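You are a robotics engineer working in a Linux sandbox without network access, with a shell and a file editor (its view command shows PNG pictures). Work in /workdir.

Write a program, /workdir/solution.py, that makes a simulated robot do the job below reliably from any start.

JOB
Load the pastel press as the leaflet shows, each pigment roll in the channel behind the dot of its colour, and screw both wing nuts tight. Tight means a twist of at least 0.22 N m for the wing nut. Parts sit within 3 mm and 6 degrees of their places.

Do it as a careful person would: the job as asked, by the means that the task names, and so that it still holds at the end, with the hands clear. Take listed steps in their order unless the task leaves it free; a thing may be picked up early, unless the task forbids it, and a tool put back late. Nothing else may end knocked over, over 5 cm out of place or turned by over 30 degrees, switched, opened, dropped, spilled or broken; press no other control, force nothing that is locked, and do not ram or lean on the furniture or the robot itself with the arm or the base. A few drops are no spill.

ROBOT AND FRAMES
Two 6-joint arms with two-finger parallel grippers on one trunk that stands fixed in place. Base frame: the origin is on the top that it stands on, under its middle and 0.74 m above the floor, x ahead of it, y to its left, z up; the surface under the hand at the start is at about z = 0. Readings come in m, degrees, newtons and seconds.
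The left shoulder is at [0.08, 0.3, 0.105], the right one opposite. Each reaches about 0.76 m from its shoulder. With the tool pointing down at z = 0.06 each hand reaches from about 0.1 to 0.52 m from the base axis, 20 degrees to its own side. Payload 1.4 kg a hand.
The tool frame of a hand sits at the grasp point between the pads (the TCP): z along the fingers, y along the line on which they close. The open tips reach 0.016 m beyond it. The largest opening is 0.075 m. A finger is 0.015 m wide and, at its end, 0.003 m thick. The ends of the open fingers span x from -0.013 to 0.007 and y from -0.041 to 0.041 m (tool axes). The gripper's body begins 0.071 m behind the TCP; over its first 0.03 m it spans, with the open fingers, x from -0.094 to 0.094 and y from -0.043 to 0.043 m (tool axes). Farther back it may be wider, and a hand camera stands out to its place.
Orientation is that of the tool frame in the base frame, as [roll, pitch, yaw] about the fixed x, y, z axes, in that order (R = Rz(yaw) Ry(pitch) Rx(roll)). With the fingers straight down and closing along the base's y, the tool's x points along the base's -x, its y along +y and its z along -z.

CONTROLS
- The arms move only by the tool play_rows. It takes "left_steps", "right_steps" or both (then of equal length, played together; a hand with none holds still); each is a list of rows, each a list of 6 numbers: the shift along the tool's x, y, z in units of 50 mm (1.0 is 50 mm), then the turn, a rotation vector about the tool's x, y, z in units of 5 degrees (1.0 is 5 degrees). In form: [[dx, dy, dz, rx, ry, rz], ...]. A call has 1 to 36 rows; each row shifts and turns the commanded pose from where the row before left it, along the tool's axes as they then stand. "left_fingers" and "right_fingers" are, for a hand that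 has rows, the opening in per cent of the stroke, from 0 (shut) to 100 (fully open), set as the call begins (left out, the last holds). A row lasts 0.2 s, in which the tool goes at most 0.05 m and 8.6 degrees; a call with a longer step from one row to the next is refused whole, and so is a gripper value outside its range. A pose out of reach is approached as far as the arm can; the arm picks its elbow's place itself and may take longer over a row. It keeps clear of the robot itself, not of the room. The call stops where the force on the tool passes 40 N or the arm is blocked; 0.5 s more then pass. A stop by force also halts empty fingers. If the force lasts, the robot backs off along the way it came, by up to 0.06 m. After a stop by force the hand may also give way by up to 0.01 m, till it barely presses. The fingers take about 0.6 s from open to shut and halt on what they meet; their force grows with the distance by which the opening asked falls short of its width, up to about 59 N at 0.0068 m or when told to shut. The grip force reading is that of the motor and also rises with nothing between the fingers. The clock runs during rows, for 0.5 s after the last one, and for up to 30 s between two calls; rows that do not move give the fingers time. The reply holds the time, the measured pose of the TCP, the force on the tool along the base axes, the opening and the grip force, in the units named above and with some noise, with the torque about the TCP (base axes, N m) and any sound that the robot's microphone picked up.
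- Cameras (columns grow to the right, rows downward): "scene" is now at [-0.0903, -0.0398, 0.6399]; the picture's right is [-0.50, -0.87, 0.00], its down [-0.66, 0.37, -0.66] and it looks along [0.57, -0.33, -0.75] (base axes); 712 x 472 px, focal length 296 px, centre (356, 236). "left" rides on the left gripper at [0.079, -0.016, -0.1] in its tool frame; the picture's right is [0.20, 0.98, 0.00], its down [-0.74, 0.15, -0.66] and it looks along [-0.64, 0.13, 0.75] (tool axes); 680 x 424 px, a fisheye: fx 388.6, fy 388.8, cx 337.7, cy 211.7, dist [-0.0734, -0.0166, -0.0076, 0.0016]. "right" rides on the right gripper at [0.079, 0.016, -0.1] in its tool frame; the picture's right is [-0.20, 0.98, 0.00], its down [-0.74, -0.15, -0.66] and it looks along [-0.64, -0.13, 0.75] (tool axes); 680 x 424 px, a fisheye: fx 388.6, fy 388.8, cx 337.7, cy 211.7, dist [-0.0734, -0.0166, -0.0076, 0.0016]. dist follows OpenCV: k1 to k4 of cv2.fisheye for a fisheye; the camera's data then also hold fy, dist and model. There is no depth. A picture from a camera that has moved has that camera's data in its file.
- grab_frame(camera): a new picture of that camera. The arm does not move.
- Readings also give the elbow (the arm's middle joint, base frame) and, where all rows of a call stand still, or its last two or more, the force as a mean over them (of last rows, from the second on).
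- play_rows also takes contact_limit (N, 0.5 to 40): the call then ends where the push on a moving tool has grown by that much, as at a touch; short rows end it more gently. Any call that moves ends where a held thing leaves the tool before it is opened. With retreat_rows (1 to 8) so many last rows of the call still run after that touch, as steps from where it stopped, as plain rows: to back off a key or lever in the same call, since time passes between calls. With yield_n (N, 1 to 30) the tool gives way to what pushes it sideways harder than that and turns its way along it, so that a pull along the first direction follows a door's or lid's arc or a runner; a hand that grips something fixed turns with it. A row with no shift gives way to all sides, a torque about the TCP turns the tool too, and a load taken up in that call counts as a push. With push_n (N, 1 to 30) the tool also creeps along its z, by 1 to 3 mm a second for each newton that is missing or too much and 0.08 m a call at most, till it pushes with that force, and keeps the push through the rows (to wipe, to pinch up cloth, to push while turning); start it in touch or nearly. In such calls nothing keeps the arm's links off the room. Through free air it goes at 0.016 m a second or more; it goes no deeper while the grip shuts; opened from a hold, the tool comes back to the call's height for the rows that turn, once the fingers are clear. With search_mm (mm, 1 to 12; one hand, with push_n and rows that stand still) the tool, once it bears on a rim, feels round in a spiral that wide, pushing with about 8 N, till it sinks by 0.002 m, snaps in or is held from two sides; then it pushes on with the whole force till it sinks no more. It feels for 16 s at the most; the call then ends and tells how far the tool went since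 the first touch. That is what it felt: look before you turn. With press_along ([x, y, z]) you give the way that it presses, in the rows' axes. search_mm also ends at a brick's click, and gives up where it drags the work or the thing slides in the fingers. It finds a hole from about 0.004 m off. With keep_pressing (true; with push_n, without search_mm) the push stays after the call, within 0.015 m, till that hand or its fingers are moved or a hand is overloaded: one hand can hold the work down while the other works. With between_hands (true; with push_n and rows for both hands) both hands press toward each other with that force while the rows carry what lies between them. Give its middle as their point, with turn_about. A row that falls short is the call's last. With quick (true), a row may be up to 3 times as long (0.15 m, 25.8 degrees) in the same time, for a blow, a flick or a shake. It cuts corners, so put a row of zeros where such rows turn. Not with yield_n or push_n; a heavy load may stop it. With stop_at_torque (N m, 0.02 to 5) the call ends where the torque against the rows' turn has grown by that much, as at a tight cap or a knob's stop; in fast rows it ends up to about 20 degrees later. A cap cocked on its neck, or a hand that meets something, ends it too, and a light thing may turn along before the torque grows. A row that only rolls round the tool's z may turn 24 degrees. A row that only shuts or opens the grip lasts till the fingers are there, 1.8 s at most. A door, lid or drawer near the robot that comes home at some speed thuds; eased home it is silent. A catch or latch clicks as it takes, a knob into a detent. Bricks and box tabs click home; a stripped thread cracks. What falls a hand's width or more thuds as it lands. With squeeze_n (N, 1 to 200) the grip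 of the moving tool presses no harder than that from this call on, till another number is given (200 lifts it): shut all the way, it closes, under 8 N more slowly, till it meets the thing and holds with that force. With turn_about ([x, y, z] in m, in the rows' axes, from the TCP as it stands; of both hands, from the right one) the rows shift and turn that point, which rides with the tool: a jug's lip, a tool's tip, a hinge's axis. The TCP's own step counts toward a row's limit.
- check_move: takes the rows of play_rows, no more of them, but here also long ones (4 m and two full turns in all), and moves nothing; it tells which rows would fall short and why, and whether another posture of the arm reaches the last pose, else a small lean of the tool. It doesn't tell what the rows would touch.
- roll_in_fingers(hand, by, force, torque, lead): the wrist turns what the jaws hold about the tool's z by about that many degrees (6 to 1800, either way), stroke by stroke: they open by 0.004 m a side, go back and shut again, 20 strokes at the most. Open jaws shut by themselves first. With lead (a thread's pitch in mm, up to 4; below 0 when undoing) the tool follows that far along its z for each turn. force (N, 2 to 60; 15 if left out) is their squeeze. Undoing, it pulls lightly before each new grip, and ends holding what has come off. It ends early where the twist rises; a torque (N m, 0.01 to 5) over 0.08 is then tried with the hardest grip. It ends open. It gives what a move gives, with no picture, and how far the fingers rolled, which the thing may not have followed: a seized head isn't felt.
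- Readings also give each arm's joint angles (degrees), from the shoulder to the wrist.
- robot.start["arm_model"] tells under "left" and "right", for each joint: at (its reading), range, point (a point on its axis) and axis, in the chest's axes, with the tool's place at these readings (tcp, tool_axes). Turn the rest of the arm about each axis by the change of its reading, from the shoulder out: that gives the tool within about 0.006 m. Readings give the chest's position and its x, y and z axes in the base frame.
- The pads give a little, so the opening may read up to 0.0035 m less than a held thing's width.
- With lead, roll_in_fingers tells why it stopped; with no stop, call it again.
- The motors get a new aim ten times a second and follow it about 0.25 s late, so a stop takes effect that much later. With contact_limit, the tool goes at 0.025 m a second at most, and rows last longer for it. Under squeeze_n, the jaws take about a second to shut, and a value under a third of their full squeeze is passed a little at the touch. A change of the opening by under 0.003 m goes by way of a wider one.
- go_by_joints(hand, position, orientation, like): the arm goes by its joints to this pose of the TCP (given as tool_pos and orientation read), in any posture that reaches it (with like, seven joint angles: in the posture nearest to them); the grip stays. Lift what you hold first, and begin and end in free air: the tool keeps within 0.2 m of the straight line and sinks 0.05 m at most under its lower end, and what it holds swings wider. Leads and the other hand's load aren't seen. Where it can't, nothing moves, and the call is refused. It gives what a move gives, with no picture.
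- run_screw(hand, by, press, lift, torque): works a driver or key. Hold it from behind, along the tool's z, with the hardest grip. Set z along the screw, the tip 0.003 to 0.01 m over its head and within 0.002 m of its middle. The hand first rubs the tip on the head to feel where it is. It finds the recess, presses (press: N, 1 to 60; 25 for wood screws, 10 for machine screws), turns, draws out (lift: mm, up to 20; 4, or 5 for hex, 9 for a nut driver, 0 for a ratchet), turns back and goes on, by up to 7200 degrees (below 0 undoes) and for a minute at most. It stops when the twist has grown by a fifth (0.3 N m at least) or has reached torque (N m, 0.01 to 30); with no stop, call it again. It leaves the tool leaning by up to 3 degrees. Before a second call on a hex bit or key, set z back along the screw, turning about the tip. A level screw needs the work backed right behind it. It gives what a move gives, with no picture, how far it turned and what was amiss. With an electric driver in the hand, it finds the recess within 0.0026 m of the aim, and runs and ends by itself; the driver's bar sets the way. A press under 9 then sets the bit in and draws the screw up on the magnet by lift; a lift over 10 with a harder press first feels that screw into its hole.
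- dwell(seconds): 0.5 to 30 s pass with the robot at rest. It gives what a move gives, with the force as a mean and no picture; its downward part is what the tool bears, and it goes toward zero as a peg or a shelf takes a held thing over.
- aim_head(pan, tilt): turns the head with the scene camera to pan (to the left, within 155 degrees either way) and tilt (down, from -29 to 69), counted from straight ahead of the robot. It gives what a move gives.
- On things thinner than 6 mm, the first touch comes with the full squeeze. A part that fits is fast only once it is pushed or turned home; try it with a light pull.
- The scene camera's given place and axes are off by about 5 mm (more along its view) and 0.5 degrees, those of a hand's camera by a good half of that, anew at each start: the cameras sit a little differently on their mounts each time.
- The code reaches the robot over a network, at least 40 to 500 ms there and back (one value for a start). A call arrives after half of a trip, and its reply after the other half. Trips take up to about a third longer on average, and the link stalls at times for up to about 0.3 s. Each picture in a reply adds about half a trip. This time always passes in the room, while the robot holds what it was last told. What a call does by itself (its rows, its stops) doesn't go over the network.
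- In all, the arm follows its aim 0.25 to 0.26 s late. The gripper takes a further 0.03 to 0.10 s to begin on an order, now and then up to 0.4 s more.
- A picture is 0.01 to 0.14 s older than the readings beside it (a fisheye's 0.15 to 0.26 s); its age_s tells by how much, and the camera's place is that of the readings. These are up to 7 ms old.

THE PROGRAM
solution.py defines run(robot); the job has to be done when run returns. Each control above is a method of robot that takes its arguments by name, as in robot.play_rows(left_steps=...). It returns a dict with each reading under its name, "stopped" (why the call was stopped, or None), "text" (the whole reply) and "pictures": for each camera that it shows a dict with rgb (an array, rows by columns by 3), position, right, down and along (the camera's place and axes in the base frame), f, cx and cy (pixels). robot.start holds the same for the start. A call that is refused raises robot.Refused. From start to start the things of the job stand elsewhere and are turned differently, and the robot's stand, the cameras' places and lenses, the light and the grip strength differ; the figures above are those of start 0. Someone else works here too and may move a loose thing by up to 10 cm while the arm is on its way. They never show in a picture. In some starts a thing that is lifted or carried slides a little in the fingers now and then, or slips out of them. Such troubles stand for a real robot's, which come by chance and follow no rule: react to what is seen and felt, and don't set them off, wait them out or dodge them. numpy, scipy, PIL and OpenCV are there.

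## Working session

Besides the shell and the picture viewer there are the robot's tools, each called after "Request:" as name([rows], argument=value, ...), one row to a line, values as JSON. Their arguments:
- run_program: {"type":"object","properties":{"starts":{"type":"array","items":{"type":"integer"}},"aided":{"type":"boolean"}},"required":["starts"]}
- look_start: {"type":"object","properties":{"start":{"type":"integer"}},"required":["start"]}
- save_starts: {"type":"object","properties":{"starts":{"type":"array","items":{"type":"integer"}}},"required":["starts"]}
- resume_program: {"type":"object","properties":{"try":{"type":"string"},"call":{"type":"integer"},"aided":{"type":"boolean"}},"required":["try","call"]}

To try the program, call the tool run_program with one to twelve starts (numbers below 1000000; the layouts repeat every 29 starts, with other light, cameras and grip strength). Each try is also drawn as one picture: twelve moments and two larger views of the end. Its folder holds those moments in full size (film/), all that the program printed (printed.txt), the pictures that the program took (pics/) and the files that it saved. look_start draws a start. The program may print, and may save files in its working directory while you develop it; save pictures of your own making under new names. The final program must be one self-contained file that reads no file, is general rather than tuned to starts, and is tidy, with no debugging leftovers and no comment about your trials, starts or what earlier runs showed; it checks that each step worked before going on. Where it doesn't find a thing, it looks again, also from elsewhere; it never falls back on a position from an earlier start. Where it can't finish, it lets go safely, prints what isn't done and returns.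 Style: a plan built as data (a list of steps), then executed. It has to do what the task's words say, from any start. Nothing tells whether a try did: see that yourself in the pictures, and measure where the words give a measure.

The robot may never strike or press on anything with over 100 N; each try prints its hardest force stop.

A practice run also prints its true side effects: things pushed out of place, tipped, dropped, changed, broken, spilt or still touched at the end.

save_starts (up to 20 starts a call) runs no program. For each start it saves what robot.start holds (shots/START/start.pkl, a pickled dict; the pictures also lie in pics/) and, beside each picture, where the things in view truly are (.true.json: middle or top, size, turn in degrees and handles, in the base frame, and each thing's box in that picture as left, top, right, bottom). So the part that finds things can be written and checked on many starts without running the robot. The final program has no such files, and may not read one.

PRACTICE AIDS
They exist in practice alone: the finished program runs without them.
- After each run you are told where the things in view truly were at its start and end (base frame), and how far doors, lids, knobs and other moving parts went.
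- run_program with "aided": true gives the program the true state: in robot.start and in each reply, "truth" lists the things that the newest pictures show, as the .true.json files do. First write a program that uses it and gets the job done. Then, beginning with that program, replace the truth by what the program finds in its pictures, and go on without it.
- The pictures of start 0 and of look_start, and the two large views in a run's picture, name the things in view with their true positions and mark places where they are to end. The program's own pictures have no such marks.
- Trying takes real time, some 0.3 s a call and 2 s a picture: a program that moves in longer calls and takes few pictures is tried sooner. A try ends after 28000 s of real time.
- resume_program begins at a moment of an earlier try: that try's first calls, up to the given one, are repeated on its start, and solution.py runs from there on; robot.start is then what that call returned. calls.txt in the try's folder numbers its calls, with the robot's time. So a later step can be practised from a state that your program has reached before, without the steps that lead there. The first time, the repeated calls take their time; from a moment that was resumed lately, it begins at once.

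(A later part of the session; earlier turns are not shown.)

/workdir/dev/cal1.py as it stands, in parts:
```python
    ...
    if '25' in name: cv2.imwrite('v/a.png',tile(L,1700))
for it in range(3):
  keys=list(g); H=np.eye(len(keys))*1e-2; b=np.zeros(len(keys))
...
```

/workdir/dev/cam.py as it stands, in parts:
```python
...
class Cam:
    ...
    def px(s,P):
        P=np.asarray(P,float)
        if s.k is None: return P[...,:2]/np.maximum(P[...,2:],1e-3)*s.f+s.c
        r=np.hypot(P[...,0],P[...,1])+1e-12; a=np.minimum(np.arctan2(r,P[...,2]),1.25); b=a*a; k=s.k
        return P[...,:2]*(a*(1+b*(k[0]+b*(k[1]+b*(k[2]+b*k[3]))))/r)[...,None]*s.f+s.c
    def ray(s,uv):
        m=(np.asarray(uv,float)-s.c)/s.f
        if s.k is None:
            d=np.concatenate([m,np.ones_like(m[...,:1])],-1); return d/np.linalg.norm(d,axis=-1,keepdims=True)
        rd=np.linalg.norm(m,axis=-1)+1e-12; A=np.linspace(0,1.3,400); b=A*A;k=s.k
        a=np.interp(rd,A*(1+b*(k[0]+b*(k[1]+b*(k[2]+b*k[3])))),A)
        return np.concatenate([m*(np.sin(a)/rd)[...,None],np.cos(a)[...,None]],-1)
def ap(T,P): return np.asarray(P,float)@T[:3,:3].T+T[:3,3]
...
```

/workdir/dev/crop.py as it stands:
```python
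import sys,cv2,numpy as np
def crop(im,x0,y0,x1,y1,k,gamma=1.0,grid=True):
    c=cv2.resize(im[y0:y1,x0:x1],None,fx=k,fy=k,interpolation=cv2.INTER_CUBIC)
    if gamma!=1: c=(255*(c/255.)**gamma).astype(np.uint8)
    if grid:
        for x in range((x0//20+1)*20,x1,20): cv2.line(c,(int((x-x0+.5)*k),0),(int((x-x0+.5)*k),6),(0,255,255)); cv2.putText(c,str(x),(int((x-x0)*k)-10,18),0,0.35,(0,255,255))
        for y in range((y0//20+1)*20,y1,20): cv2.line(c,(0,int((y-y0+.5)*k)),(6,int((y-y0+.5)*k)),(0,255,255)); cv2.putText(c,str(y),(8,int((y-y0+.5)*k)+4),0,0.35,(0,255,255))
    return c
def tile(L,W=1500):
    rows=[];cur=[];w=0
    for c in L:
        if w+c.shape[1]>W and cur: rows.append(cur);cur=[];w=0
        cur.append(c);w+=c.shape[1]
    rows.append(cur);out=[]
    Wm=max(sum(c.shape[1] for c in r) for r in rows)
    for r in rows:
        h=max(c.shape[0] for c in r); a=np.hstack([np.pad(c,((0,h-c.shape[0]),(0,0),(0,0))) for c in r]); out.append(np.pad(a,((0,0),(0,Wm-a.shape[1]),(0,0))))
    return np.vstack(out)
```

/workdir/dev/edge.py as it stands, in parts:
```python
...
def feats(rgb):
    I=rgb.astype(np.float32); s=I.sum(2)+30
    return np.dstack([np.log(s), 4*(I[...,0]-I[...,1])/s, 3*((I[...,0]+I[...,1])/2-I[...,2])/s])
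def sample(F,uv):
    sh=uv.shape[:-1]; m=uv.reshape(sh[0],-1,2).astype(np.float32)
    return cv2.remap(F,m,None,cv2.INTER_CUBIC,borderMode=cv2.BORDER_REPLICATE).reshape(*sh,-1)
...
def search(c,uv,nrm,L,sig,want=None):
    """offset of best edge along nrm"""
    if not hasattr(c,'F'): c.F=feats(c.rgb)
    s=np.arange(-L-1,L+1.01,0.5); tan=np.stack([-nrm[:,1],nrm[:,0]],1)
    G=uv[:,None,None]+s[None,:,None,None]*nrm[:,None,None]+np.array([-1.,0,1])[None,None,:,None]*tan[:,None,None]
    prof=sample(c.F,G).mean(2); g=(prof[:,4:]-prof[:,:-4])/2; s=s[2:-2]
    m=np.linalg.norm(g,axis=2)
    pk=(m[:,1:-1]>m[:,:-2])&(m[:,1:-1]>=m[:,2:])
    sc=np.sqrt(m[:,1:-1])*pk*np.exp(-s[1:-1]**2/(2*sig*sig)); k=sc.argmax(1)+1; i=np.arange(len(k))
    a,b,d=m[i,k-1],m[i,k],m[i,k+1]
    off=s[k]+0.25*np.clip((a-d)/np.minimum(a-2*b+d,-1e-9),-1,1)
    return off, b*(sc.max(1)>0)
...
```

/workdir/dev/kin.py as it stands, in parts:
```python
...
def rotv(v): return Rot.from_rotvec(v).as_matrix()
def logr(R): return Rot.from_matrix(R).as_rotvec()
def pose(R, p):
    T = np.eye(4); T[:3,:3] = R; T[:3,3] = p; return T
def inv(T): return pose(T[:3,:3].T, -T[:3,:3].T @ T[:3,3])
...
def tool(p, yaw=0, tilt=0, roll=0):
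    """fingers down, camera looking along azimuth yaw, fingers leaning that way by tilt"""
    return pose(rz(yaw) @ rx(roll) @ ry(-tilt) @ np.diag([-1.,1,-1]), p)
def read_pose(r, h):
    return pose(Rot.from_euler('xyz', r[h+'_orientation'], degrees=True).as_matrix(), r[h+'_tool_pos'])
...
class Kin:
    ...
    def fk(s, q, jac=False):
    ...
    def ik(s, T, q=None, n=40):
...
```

View /workdir/v/a.png

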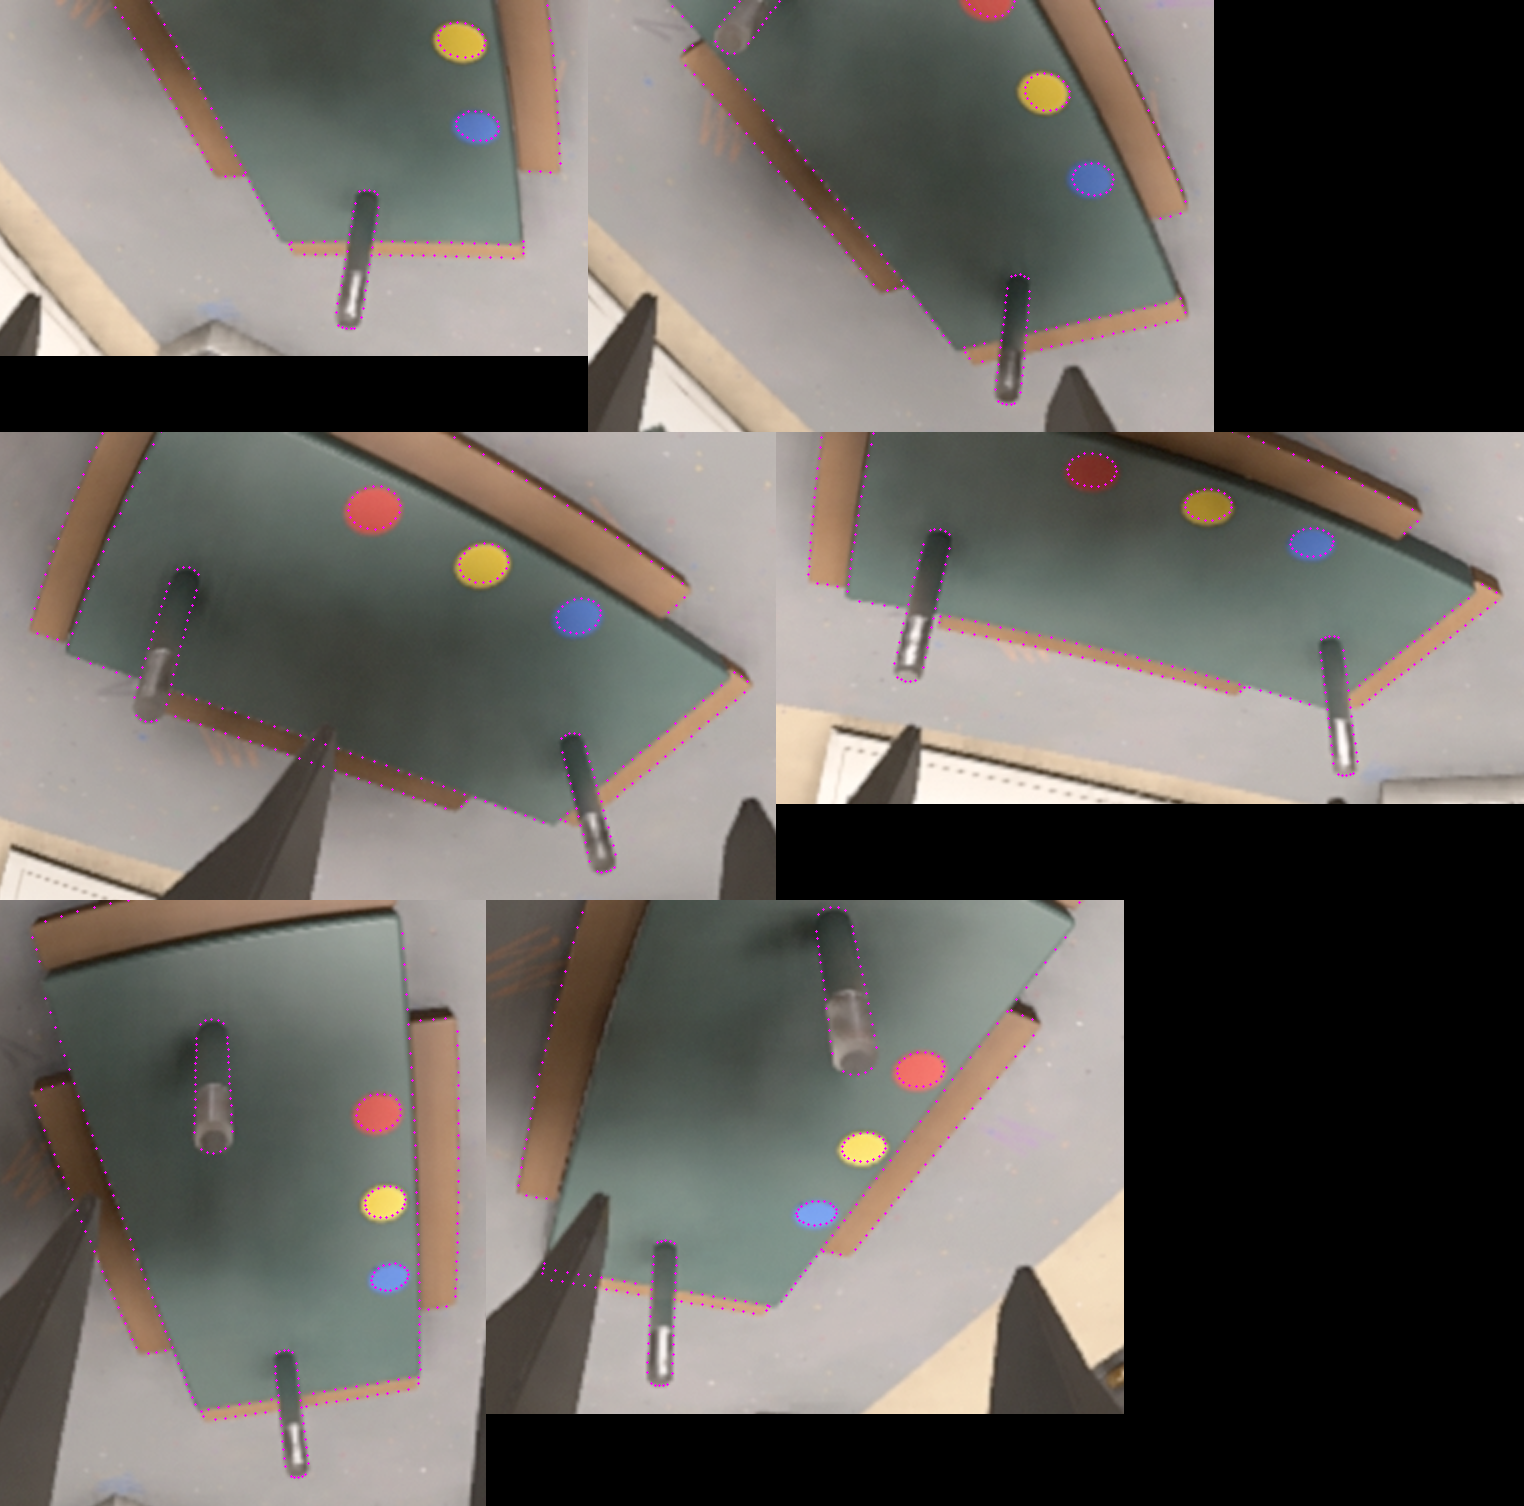

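```bash
cd /workdir; python3 - <<'E'
s=open('dev/edge.py').read()
s=s.replace("""    I=rgb.astype(np.float32); s=I.sum(2)+30
    return np.dstack([np.log(s), 4*(I[...,0]-I[...,1])/s, 3*((I[...,0]+I[...,1])/2-I[...,2])/s])""","""    I=rgb.astype(np.float32); s=I.sum(2)
    return np.dstack([s, 4*(I[...,0]-I[...,1]), 3*((I[...,0]+I[...,1])/2-I[...,2])])""")
s=s.replace("prof=sample(c.F,G).mean(2); g=","prof=sample(c.F,G).mean(2); prof=prof/(prof[...,0].mean(1)+30)[:,None,None]; g=")
s=s.replace("dr=6.5","dr=7.")
open('dev/edge.py','w').write(s)
E
sed -i 's/for it in range(3)/for it in range(6)/' dev/cal1.py; python3 dev/cal1.py | tail -2
cat > dev/cal2.py <<'E'
import sys; sys.path.insert(0,'dev')
from cam import *
from scipy.optimize import least_squares
np.set_printoptions(suppress=True,linewidth=200,precision=2)
res=pickle.load(open('dev/cal1.pkl','rb'))
def tw(d): return pose(rotv(d[3:]),d[:3])
def lg(T): return np.r_[T[:3,3]*1e3,np.degrees(logr(T[:3,:3]))]
for name,R in res.items():
    h='left' if '25' in name else 'right'; st=pickle.load(open(f"shots/{name.split('start')[1]}/start.pkl",'rb')); k=Kin(st,h)
    M=np.array([lg(inv(r['Tt'])@r['Tc']) for r in R]); print(name,'mount',M.mean(0),M.std(0))
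    M0=inv(R[0]['Tt'])@R[0]['Tc']; M0=pose(Rot.from_rotvec(np.radians(M[:,3:])).mean().as_matrix(),M[:,:3].mean(0)/1e3)
    Q=np.array([k.ik(r['Tc']@inv(M0),r['q'])[0] for r in R]); print('ik-read',np.degrees(Q-np.array([r['q'] for r in R])).mean(0),np.degrees(Q-np.array([r['q'] for r in R])).std(0))
    Qc=np.array([k.ik(r['cmd'],r['q'])[0] for r in R])
    def grav(q):
        T,Jm,P=k.fk(q,True); A=Jm[3:].T
        ms=[(1,1.4,(P[1]+P[2])/2),(2,1.0,(P[2]+P[3])/2),(3,.4,P[4]),(5,0.9,ap(T,[0.044,0,-0.11]))]
        return np.array([sum(m*9.81*-np.cross(A[j],p-P[j])[2] for l,m,p in ms if l>=j) for j in range(6)])
    Gq=np.array([grav(q) for q in Q]); S=np.clip((Qc-Q)/np.radians(0.25),-1,1)
    for mode in range(3):
        def f(x,raw=False):
            o=[]
            for r,q,g,s in zip(R,Q,Gq,S):
                T=k.fk(q+np.radians(x[:6]+(mode>0)*x[12:18]*g+(mode>1)*x[18:24]*s))@tw(np.r_[x[6:9]/1e3,np.radians(x[9:12])])
                o.append(lg(inv(T)@r['Ttrue']@inv(M0)))
            o=np.array(o)
            return o if raw else np.r_[(o*[1,1,1,2,2,2]).ravel(),x[:6]/3,x[6:9]/3,x[9:12]/.3,x[12:]/2]
        s=least_squares(f,np.zeros(24),loss='soft_l1'); o=f(s.x,True)
        print(' mode',mode,'off',s.x[:6],'mnt',s.x[6:12],'g',s.x[12:18],'bl',s.x[18:],'\n    rms',o[:24].std(0),o[24:].std(0))
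    if '25' in name: print(np.c_[o,np.degrees(Qc-Q)][::2])
E
python3 dev/cal2.py
```

```text
{'dx': 34.5, 'dy': -41.67, 'dr': 7.16, 'sx': 68.94, 'sy': -0.02, 'sr': 3.95, 'lx': 60.62, 'ly': 61.3, 'ex': 110.77, 'ey': 46.54, 'zc': 18.03, 'zt': 23.41, 'zs': 73.3, 'tr': 3.11}
{'dx': 34.5, 'dy': -41.67, 'dr': 7.16, 'sx': 68.94, 'sy': -0.02, 'sr': 3.95, 'lx': 60.62, 'ly': 61.3, 'ex': 110.77, 'ey': 46.54, 'zc': 18.02, 'zt': 23.41, 'zs': 73.3, 'tr': 3.11}
006_start1 mount [ 78.95  17.41 -99.41 -29.51 -36.23  96.75] [0.54 0.33 0.28 0.04 0.04 0.03]
ik-read [ 0.03  0.03 -0.05  0.    0.02  0.04] [0.05 0.11 0.14 0.06 0.03 0.05]
 mode 0 off [ 0.13 -1.97  1.95 -2.54 -0.26 -3.25] mnt [ 5.83  3.2  -9.24  0.52 -0.25 -0.04] g [0. 0. 0. 0. 0. 0.] bl [0. 0. 0. 0. 0. 0.] 
    rms [2.34 1.16 2.49 0.24 0.96 0.56] [2.6  0.96 0.8  0.18 0.68 0.14]
 mode 1 off [ 0.24 -3.31  5.52 -2.72 -0.11 -3.1 ] mnt [ 5.84  2.72 -9.06  0.4  -0.09 -0.04] g [ 0.    0.2  -0.75  0.74  0.15  0.36] bl [0. 0. 0. 0. 0. 0.] 
    rms [2.32 1.12 1.99 0.29 0.98 0.57] [2.64 0.97 0.64 0.18 0.68 0.14]
 mode 2 off [ 0.2  -3.18  5.66 -2.76 -0.13 -3.12] mnt [ 5.88  2.86 -9.48  0.4  -0.12 -0.04] g [ 0.    0.19 -0.78  0.8   0.17  0.4 ] bl [-0.14 -0.01 -0.03  0.02 -0.07 -0.06] 
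    rms [2.31 1.02 1.98 0.28 0.99 0.56] [2.63 0.83 0.63 0.18 0.68 0.13]
006_start7 mount [ 77.94  16.98 -98.92 -29.58 -36.17  96.84] [0.45 0.6  0.29 0.05 0.04 0.05]
ik-read [ 0.04  0.05 -0.1   0.06 -0.01  0.04] [0.1  0.07 0.1  0.07 0.04 0.1 ]
 mode 0 off [-1.3   0.82 -0.1   1.29 -3.38 -3.69] mnt [-5.72 -0.93  0.42 -0.09 -0.14 -0.02] g [0. 0. 0. 0. 0. 0.] bl [0. 0. 0. 0. 0. 0.] 
    rms [0.86 1.15 0.99 0.14 0.13 0.15] [0.12 0.84 0.52 0.09 0.08 0.09]
 mode 1 off [-1.37  1.76 -2.29  1.56 -3.49 -3.77] mnt [-4.29 -0.68  1.41 -0.01 -0.01 -0.02] g [-0.   -0.14  0.38 -0.04  0.56 -0.46] bl [0. 0. 0. 0. 0. 0.] 
    rms [0.63 1.06 0.51 0.16 0.14 0.15] [0.19 0.84 0.53 0.08 0.08 0.09]
 mode 2 off [-1.42  1.78 -1.7   1.64 -3.51 -3.82] mnt [-4.15 -0.56  1.44  0.01 -0.06 -0.02] g [ 0.   -0.13  0.22  0.05  0.43 -0.7 ] bl [-0.19 -0.06 -0.01 -0.04 -0.01 -0.03] 
    rms [0.4  0.7  0.36 0.17 0.16 0.1 ] [0.18 0.37 0.22 0.06 0.04 0.05]
006_start25 mount [  77.75  -16.66 -101.16  -34.42  -27.97   74.72] [0.26 0.37 0.26 0.04 0.05 0.04]
ik-read [ 0.04  0.05 -0.11  0.06  0.02  0.04] [0.06 0.08 0.09 0.06 0.04 0.05]
 mode 0 off [ 0.53 -1.99  2.46 -2.85 -0.6  -3.04] mnt [ 5.24 -2.78  1.72 -0.41 -0.01  0.04] g [0. 0. 0. 0. 0. 0.] bl [0. 0. 0. 0. 0. 0.] 
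    rms [0.84 0.88 1.28 0.13 0.15 0.16] [0.76 0.99 0.72 0.05 0.18 0.17]
 mode 1 off [ 0.57 -3.26  4.89 -2.89 -0.49 -3.08] mnt [ 5.45 -2.66  1.2  -0.34  0.06  0.04] g [-0.    0.16 -0.55  0.6   0.36  1.01] bl [0. 0. 0. 0. 0. 0.] 
    rms [0.66 0.8  0.46 0.14 0.19 0.12] [0.75 0.98 0.65 0.05 0.18 0.17]
 mode 2 off [ 0.59 -3.33  4.84 -3.18 -0.44 -3.04] mnt [ 5.29 -2.57  0.03 -0.31  0.05  0.04] g [-0.    0.17 -0.47  0.47  0.45  0.95] bl [-0.15 -0.06 -0.08 -0.04 -0.06 -0.05] 
    rms [0.59 0.64 0.49 0.12 0.19 0.08] [0.68 0.5  0.64 0.03 0.16 0.1 ]
[[-0.67  1.16 -0.01 -0.18  0.11 -0.04  0.35 -1.04  0.51 -0.55 -0.08  0.4 ]
 [-0.02 -0.05  0.43  0.07  0.11  0.    0.23 -1.14  0.53 -0.42  0.49 -0.53]
 [ 0.25 -0.11  1.24  0.16 -0.1  -0.2   0.1   0.84 -0.97  0.75  0.44  0.31]
 [ 0.09 -0.25  0.38 -0.32  0.24 -0.01  0.02 -0.8   0.22 -0.39 -0.55 -0.4 ]
 [-0.68  0.13 -0.57  0.05  0.28  0.05 -0.28 -0.97  0.5  -0.55 -0.43  0.31]
 [-1.    0.02  0.34 -0.06  0.27  0.02  0.28 -0.92  0.47 -0.33  0.64 -0.39]
 [ 0.78  0.08 -0.52 -0.1   0.11  0.12  0.21 -0.72 -0.01  0.49  0.62  0.55]
 [ 0.76 -0.64  0.23 -0.19 -0.03 -0.01 -0.35  0.64  0.01  0.38 -0.56 -0.25]
 [ 0.08 -0.03 -0.84 -0.2  -0.12  0.02 -0.18  0.84 -0.7   0.32 -0.36 -0.05]
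 [ 0.45 -0.02 -0.27 -0.09 -0.32 -0.22 -0.22  0.57 -0.51  0.39 -0.55 -0.19]
 [ 0.45 -0.13 -0.43 -0.22  0.15  0.02 -0.26  0.81 -0.6   0.43 -0.6  -0.36]
 [-0.48 -0.28  0.51 -0.36  0.03 -0.03  0.18  0.76 -0.58  0.18 -0.68 -0.13]
 [ 0.27  0.37 -0.18  0.09 -0.1  -0.07  0.14 -0.47 -0.4   0.25  0.38  0.24]
 [-0.97 -0.32  0.62  0.07 -0.35 -0.16  0.17  0.05  0.02  0.2   0.42  0.4 ]
 [-0.69 -0.92  0.37  0.11 -0.2  -0.06  0.27  0.68 -0.2   0.21  0.59  0.32]
 [ 0.14 -0.72  0.21  0.11 -0.02  0.1  -0.11  0.15 -0.84  0.03  0.04 -0.31]
 [ 0.22 -0.54 -0.28  0.13 -0.09  0.06 -0.34 -0.44 -0.51 -0.08 -0.41 -0.41]
 [ 2.41 -0.82  1.94  0.03  0.42  0.17 -0.26 -1.02 -0.04 -0.66 -0.38 -0.3 ]
 [ 0.21 -0.24 -0.24  0.08 -0.06  0.07 -0.31 -0.89 -0.17 -0.48 -0.78 -0.41]
 [ 0.17  0.09 -0.76  0.09 -0.18  0.07 -0.41 -0.96 -0.52 -0.31 -0.74 -0.58]
 [-0.25  0.55 -0.6   0.08 -0.08 -0.02  0.23  0.25  0.12  0.47  0.36  0.44]
 [ 0.22  0.29 -0.31  0.08 -0.09  0.23  0.14  1.1  -0.06  0.59  0.46  0.31]]
```

```bash
cd /workdir; sed -i "s/if '25' in name: print(np.c_\[o,np.degrees(Qc-Q)\]\[::2\])/if 'start1' in name: print(np.c_[o,np.degrees(Qc-Q),[r['qual'] for r in R],np.degrees(Q).round(0)][:32])/; s/for mode in range(3)/for mode in (2,)/" dev/cal2.py; python3 dev/cal2.py | head -38
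```

```text
006_start1 mount [ 78.95  17.41 -99.41 -29.51 -36.23  96.75] [0.54 0.33 0.28 0.04 0.04 0.03]
ik-read [ 0.03  0.03 -0.05  0.    0.02  0.04] [0.05 0.11 0.14 0.06 0.03 0.05]
 mode 2 off [ 0.2  -3.18  5.66 -2.76 -0.13 -3.12] mnt [ 5.88  2.86 -9.48  0.4  -0.12 -0.04] g [ 0.    0.19 -0.78  0.8   0.17  0.4 ] bl [-0.14 -0.01 -0.03  0.02 -0.07 -0.06] 
    rms [2.31 1.02 1.98 0.28 0.99 0.56] [2.63 0.83 0.63 0.18 0.68 0.13]
[[ -0.94  -0.3   -0.19  -0.16   0.28  -0.12   0.11  -0.57   0.09  -0.24   0.5   -0.31   0.92   8.     4.    99.    49.    97.    -3.  ]
 [  0.19   0.58   0.01  -0.18  -0.35   0.02   0.27   0.72  -0.66   0.42   0.64   0.33   0.98  12.    20.    77.    73.   104.    16.  ]
 [  0.38  -0.54  -0.59  -0.26  -0.09  -0.1   -0.36   1.05  -0.87   0.65  -0.71   0.42   0.98  10.    22.    73.    79.   104.    29.  ]
 [ -0.4   -0.15   0.41   0.05   0.07  -0.07  -0.26  -0.82   0.48  -0.56  -0.62   0.43   0.98   7.    15.    89.    61.    87.    32.  ]
 [  1.11   1.01  -0.39   0.17   0.09  -0.13   0.16  -0.47   0.08   0.96   0.51   0.34   0.99  22.     6.    97.    63.   115.    60.  ]
 [ -5.58   3.     0.22   0.71   1.34  -0.01  -0.3    0.42  -0.18   0.21  -0.73  -0.53   0.76   2.    20.    81.    77.    82.   -17.  ]
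 [ -0.09   1.8    0.54   0.19  -0.12  -0.1   -0.27  -1.14   0.66  -0.5   -0.67  -0.4    0.94   2.    20.    83.    71.    72.   -47.  ]
 [  0.25   1.66  -0.16   0.35  -0.27  -0.19  -0.44   0.65  -0.63   0.64  -0.71  -0.52   0.94  -3.    23.    74.    77.    65.   -56.  ]
 [  0.27   0.31  -0.27  -0.07   0.16   0.14   0.17  -0.69   0.71  -0.58   0.86   0.42   0.93   0.    -1.   101.    58.    79.   -36.  ]
 [ -1.87  -1.84   0.51  -0.01  -0.16   0.15  -0.12   1.11  -1.41   0.94   0.4    0.28   0.97   6.    14.    85.    65.    92.    48.  ]
 [  1.31   1.52  -0.17   0.45  -0.24  -0.31  -0.26   0.44  -0.36   0.45  -0.45  -0.27   0.9   -9.    26.    72.    83.    65.   -73.  ]
 [ -0.17   1.07  -1.28  -0.06   0.31  -0.09   0.28  -0.86   0.32  -0.27   0.85   0.56   0.96  11.     5.    96.    60.    93.    21.  ]
 [  0.14  -0.23  -0.11  -0.25  -0.12  -0.09  -0.24   0.6   -0.44   0.4    0.47   0.28   0.99   9.    23.    78.    69.   102.    23.  ]
 [ -0.38  -0.74  -0.02   0.06   0.08  -0.01   0.15  -0.79   0.63  -0.63  -0.48   0.39   0.98  10.     5.    97.    59.   100.    37.  ]
 [ -0.58  -0.6   -0.47  -0.15  -0.07  -0.09  -0.26   0.95  -1.17   0.88  -0.73  -0.37   0.96   2.    12.    91.    61.    83.     5.  ]
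 [  9.38   0.37   9.57  -0.72  -4.66   2.69  -0.46   0.43  -0.63   0.94  -0.62  -0.76   0.66  -2.    13.    88.    66.    70.   -43.  ]
 [  0.66  -0.82   0.61  -0.35  -0.12   0.08   0.09   0.88  -1.12   0.79   0.43   0.18   0.95  16.    22.    77.    82.   103.    68.  ]
 [ -0.22   1.49   0.83   0.12  -0.14  -0.04  -0.33  -0.73   0.33  -0.42  -0.63  -0.31   0.94   6.    18.    80.    68.    89.   -39.  ]
 [  0.31  -0.08   0.06  -0.08  -0.     0.02   0.14   0.89  -0.27   0.53   0.6    0.15   0.94  18.    18.    82.    77.   111.    62.  ]
 [  0.45   0.54  -0.2    0.15   0.22  -0.31  -0.34  -0.36   0.13  -0.44  -0.66  -0.38   0.98  16.     3.   102.    51.   110.    49.  ]
 [  0.36   0.4   -0.8   -0.03  -0.01   0.     0.13   1.03  -1.06   0.78   0.6    0.36   0.98  21.    18.    79.    75.   118.    50.  ]
 [ -0.32   0.34   0.15   0.05   0.08   0.03  -0.3   -0.8    0.31  -0.37  -0.77  -0.34   0.95   5.    11.    92.    56.    82.   -14.  ]
 [  0.5    0.37  -0.04  -0.21  -0.23   0.01   0.27   0.44  -0.36   0.36   0.54   0.38   0.93  12.    17.    80.    75.   102.    22.  ]
 [  0.34  -0.16  -0.07  -0.04   0.02   0.04  -0.26  -0.72   0.37  -0.4   -0.73  -0.33   0.93  -3.     3.   103.    54.    76.   -20.  ]
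 [  0.09  -0.39  -0.12  -0.    -0.1   -0.04  -0.08  -0.28  -0.1    0.06  -0.44  -0.16   0.94  -3.     3.   104.    53.    76.   -19.  ]
 [ -0.04   0.02   0.    -0.02  -0.09   0.     0.16   0.01   0.15   0.35  -0.15   0.16   0.94  -3.     3.   104.    53.    76.   -19.  ]
 [  0.14  -0.36   0.17   0.09  -0.08   0.09   0.32   0.31   0.26   0.6    0.13   0.33   0.95  -2.     3.   104.    53.    76.   -19.  ]
 [  0.49  -0.42   0.19   0.14  -0.21   0.15   0.25   0.45   0.41   0.66   0.38   0.49   0.91  -2.     3.   104.    54.    76.   -19.  ]
 [ -8.58   2.16   1.82   0.68   2.17  -0.26   0.28   0.54   0.5    0.62   0.44   0.29   0.79  -2.     3.   104.    54.    76.   -19.  ]
 [ -0.04  -0.23   0.21   0.06  -0.1    0.06   0.08   0.15   0.16   0.29   0.15   0.06   0.91  -2.     3.   104.    54.    76.   -19.  ]
 [ -0.31   0.     0.06  -0.01  -0.14  -0.03  -0.09  -0.14  -0.14  -0.    -0.13  -0.23   0.91  -2.     3.   104.    54.    76.   -19.  ]
 [ -8.8    1.9    1.46   0.49   2.22  -0.34  -0.36  -0.4   -0.42  -0.21  -0.43  -0.54   0.78  -2.     3.   104.    54.    76.   -19.  ]]
006_start7 mount [ 77.94  16.98 -98.92 -29.58 -36.17  96.84] [0.45 0.6  0.29 0.05 0.04 0.05]
ik-read [ 0.04  0.05 -0.1   0.06 -0.01  0.04] [0.1  0.07 0.1  0.07 0.04 0.1 ]
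```

```bash
cd /workdir; python3 - <<'E'
import sys; sys.path.insert(0,'dev')
from cam import *
from crop import *
L=[]
for s,h in ((8,'right'),(3,'left'),(19,'left'),(16,'right'),(17,'left'),(12,'left'),(11,'right'),(18,'right')):
    d=pickle.load(open(f'shots/{s}/start.pkl','rb')); c=Cam(d['pictures']['scene']); T=read_pose(d,h)
    im=(255*(c.rgb[...,::-1]/255.)**.55).astype(np.uint8); k=3
    im=cv2.resize(im,None,fx=k,fy=k,interpolation=cv2.INTER_CUBIC)
    pr=lambda P:((c.px(ap(inv(c.T)@T,P))+.5)*k).astype(int)
    for z in (-.071,):
        cv2.polylines(im,[pr([[.094,.043,z],[-.094,.043,z],[-.094,-.043,z],[.094,-.043,z]])],True,(0,255,0))
    cv2.circle(im,pr([0,0,0]),3,(0,0,255)); cv2.circle(im,pr([.079,0.016*(1 if h=='right' else -1),-.1]),4,(255,0,255))
    u=pr([0.02,0,-.08]); x0=int(np.clip(u[0]-190,0,im.shape[1]-380)); y0=int(np.clip(u[1]-210,0,im.shape[0]-420)); L.append(im[y0:y0+420,x0:x0+380])
cv2.imwrite('v/a.png',tile(L,1550))
d=pickle.load(open(f'shots/7/start.pkl','rb')); k=Kin(d,'right'); print(k.pt.round(4),k.ax.round(3))
for r in (0.35,0.41,0.445,0.475,0.515,0.56,0.6):
    print('r',r)
    for tilt in (0,10,20,30,40,50):
        ok=[y for y in range(-120,121,5) if (lambda qe:qe[1]<2e-4 and qe[0][3]<np.radians(85) and qe[0][2]>np.radians(10) and abs(qe[0][5])<np.radians(114))(k.ik(tool([0.06+r,-.3,0.088],y,tilt)))]
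        if ok: print('   tilt',tilt,ok[0],ok[-1],len(ok), [y for y in ok if y+5 not in ok or y-5 not in ok])
E
```

```text
[[ 0.0601 -0.3     0.0639]
 [ 0.0801 -0.2998  0.1048]
 [ 0.1958 -0.2987  0.3421]
 [ 0.4474 -0.2963  0.3596]
 [ 0.4855 -0.296   0.2849]
 [ 0.4453 -0.2964  0.2503]] [[ 0.     0.     1.   ]
 [-0.009  1.     0.   ]
 [-0.009  1.     0.   ]
 [-0.009  1.     0.   ]
 [-1.    -0.009  0.019]
 [-0.02  -0.002 -1.   ]]
r 0.35
   tilt 0 -120 120 49 [-120, 120]
   tilt 10 -115 115 47 [-115, 115]
   tilt 20 -110 110 45 [-110, 110]
   tilt 30 -100 100 41 [-100, 100]
   tilt 40 -95 95 39 [-95, 95]
   tilt 50 -90 90 37 [-90, 90]
r 0.41
   tilt 0 -115 115 47 [-115, 115]
   tilt 10 -115 115 47 [-115, 115]
   tilt 20 -105 105 43 [-105, 105]
   tilt 30 -95 95 39 [-95, 95]
   tilt 40 -90 90 37 [-90, 90]
   tilt 50 -85 85 35 [-85, 85]
r 0.445
   tilt 0 -115 115 16 [-115, -80, 80, 115]
   tilt 10 -100 100 41 [-100, 100]
   tilt 20 -90 90 37 [-90, 90]
   tilt 30 -85 85 35 [-85, 85]
   tilt 40 -85 85 35 [-85, 85]
   tilt 50 -80 80 33 [-80, 80]
r 0.475
   tilt 10 -30 30 13 [-30, 30]
   tilt 20 -75 75 31 [-75, 75]
   tilt 30 -80 80 33 [-80, 80]
   tilt 40 -80 80 33 [-80, 80]
   tilt 50 -80 80 33 [-80, 80]
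r 0.515
   tilt 20 -40 40 17 [-40, 40]
   tilt 30 -65 65 27 [-65, 65]
   tilt 40 -70 70 29 [-70, 70]
   tilt 50 -70 70 29 [-70, 70]
r 0.56
   tilt 30 -30 30 13 [-30, 30]
   tilt 40 -50 50 21 [-50, 50]
   tilt 50 -60 60 25 [-60, 60]
r 0.6
   tilt 40 -30 30 13 [-30, 30]
   tilt 50 -45 45 19 [-45, 45]
```

View /workdir/v/a.png

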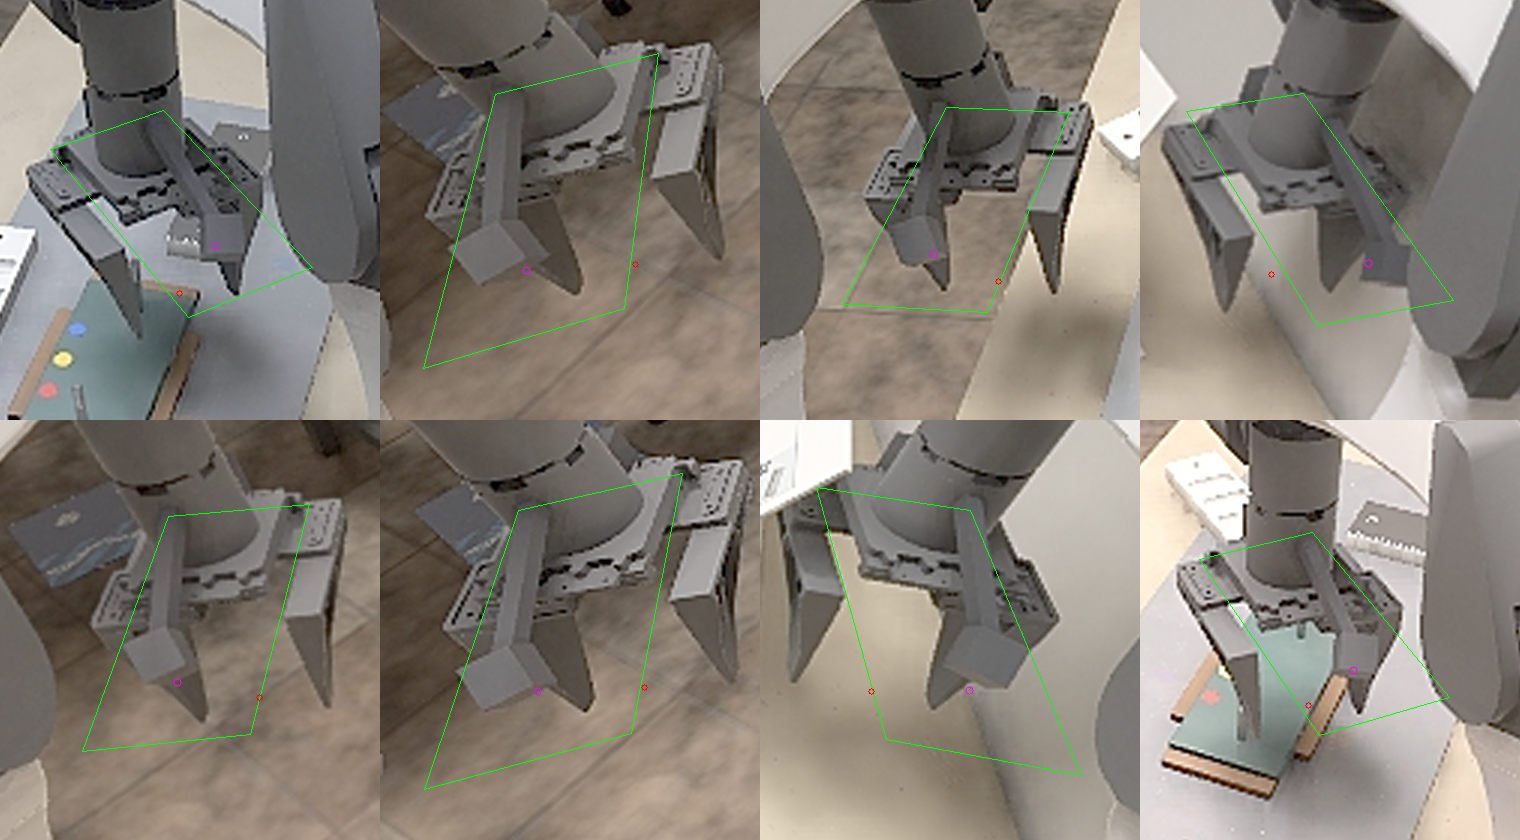

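```bash
cd /workdir; python3 - <<'E'
import sys; sys.path.insert(0,'dev')
from cam import *
from crop import *
L=[]
for name,h in (('006_start7','right'),('006_start25','left')):
    D=pickle.load(open(f'runs/{name}/ex_{h}.pkl','rb'))
    A=np.array([p['rgb'] for p in D['pics'][:24]]).astype(np.float32); m=A.mean(0)[...,::-1].astype(np.uint8)
    L.append(crop(m,60,110,630,424,2.7,.5))
    print(D['pics'][3]['opening'])
cv2.imwrite('v/a.png',tile(L,1550))
E
```

```text
0.0749
0.0749
```

View /workdir/v/a.png

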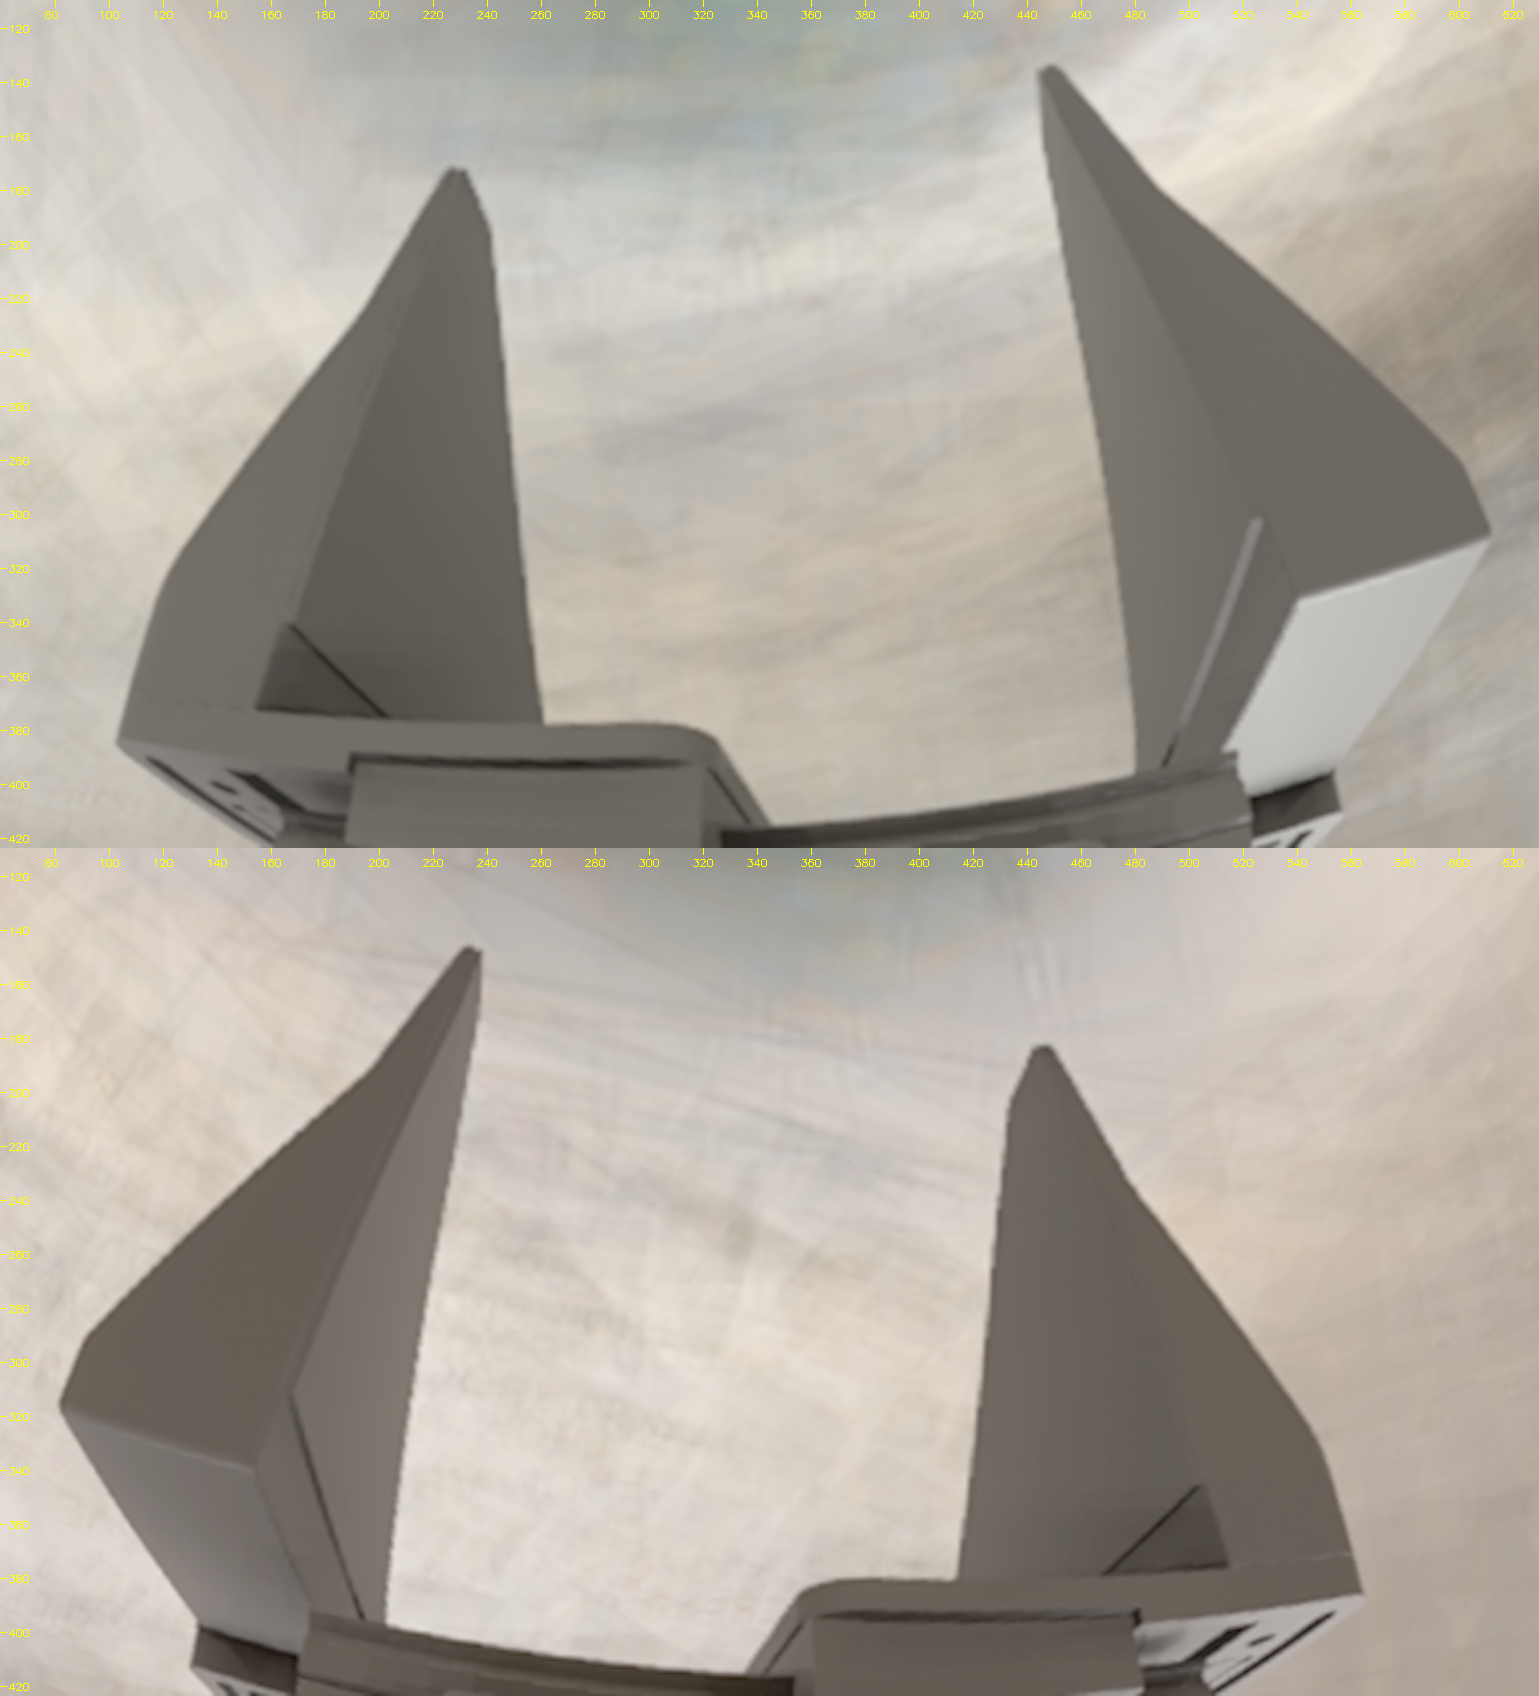

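```bash
cd /workdir; cat > dev/fing.py <<'E'
import sys; sys.path.insert(0,'dev')
from edge import *
from crop import *
np.set_printoptions(suppress=True,linewidth=200,precision=1)
# mean mounts over all starts
for h in ('left','right'):
    M=[]
    for s in range(29):
        d=pickle.load(open(f'shots/{s}/start.pkl','rb')); M.append(inv(read_pose(d,h))@Cam(d['pictures'][h]).T)
    M=np.array(M); print(h,(M[:,:3,3].mean(0)*1e3),M[:,:3,3].std(0)*1e3, np.round(M[:,:3,:3].mean(0),4).tolist())
    if h=='left': ML=M.mean(0)
    else: MR=M.mean(0)
def bp(c,M,X,Y,y,oy=0):
    u=np.array([X/2.7-.5+60,(Y-oy)/2.7-.5+110]); d=M[:3,:3]@c.ray(u); t=(y/1e3-M[1,3])/d[1]; return (M[:3,3]+t*d)*1e3
D=pickle.load(open(f'runs/006_start7/ex_right.pkl','rb')); c=Cam(D['pics'][0]); M=pose(np.eye(3),np.array([-4.2,-.6,1.4])/1e3)@MR
for n,X,Y,y in (('tipA',466,170,-37.5),('kinkA',492,232,-37.5),('backA',543,722,-37.5),('frontA',290,622,-37.5),('tipB',1040,70,37.5),('kinkB',1043,125,37.5),('backB',1137,770,37.5),('frontB',1262,520,37.5),('frontB2',1299,599,37.5),('tipAo',447,172,-40.5),('tipBo',1060,68,40.5)): print(n,bp(c,M,X,Y,y))
M=pose(np.eye(3),np.array([5.3,-2.6,0])/1e3)@ML
for n,X,Y,y in (('tipA',1033,1047,37.5),('kinkA',1010,1105,37.5),('backA',958,1578,37.5),('frontA',1200,1485,37.5),('tipB',482,952,-37.5),('backB',386,1622,-37.5),('frontB',291,1393,-37.5),('frontB2',254,1469,-37.5),('tipAo',1052,1048,40.5),('tipBo',464,948,-40.5)): print(n,bp(c,M,X,Y,y,848))
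D=pickle.load(open(f'runs/005_start7/ex_right.pkl','rb')); L=[]
for i in (-3,-2,-1):
    p=D['pics'][i]; print(p['opening']); L.append(crop(p['rgb'][...,::-1],130,120,580,424,2,.5))
cv2.imwrite('v/a.png',tile(L,1850))
E
python3 dev/fing.py
```

```text
left [  78.8  -16.1 -101.1] [0.5 0.5 0.2] [[0.2029, -0.7383, -0.6433], [0.9792, 0.1531, 0.1332], [0.0002, -0.6569, 0.754]]
right [ 78.8  16.6 -99.4] [1.  0.9 0.1] [[-0.2028, -0.7383, -0.6433], [0.9792, -0.1529, -0.1332], [0.0, -0.6569, 0.754]]
tipA [  5.3 -37.5  14. ]
kinkA [ -5.3 -37.5  13.6]
backA [-46.  -37.5 -41.1]
frontA [ 10.6 -37.5 -58.6]
tipB [ 9.3 37.5  7.6]
kinkB [ 1.2 37.5  7.7]
backB [-43.5  37.5 -58. ]
frontB [ 19.4  37.5 -64.4]
frontB2 [ 21.3  37.5 -71.7]
tipAo [  5.3 -40.5  14.4]
tipBo [ 7.9 40.5  9.7]
tipA [ 8.2 37.5 13.8]
kinkA [-1.9 37.5 12.9]
backA [-43.4  37.5 -42.2]
frontA [ 14.5  37.5 -59.9]
tipB [ 14.4 -37.5   4.4]
backB [-32.9 -37.5 -61.4]
frontB [ 25.3 -37.5 -66.4]
frontB2 [ 28.4 -37.5 -74.2]
tipAo [ 8.4 40.5 14.1]
tipBo [ 12.3 -40.5   7.9]
0.0448
0.023
0.0
```

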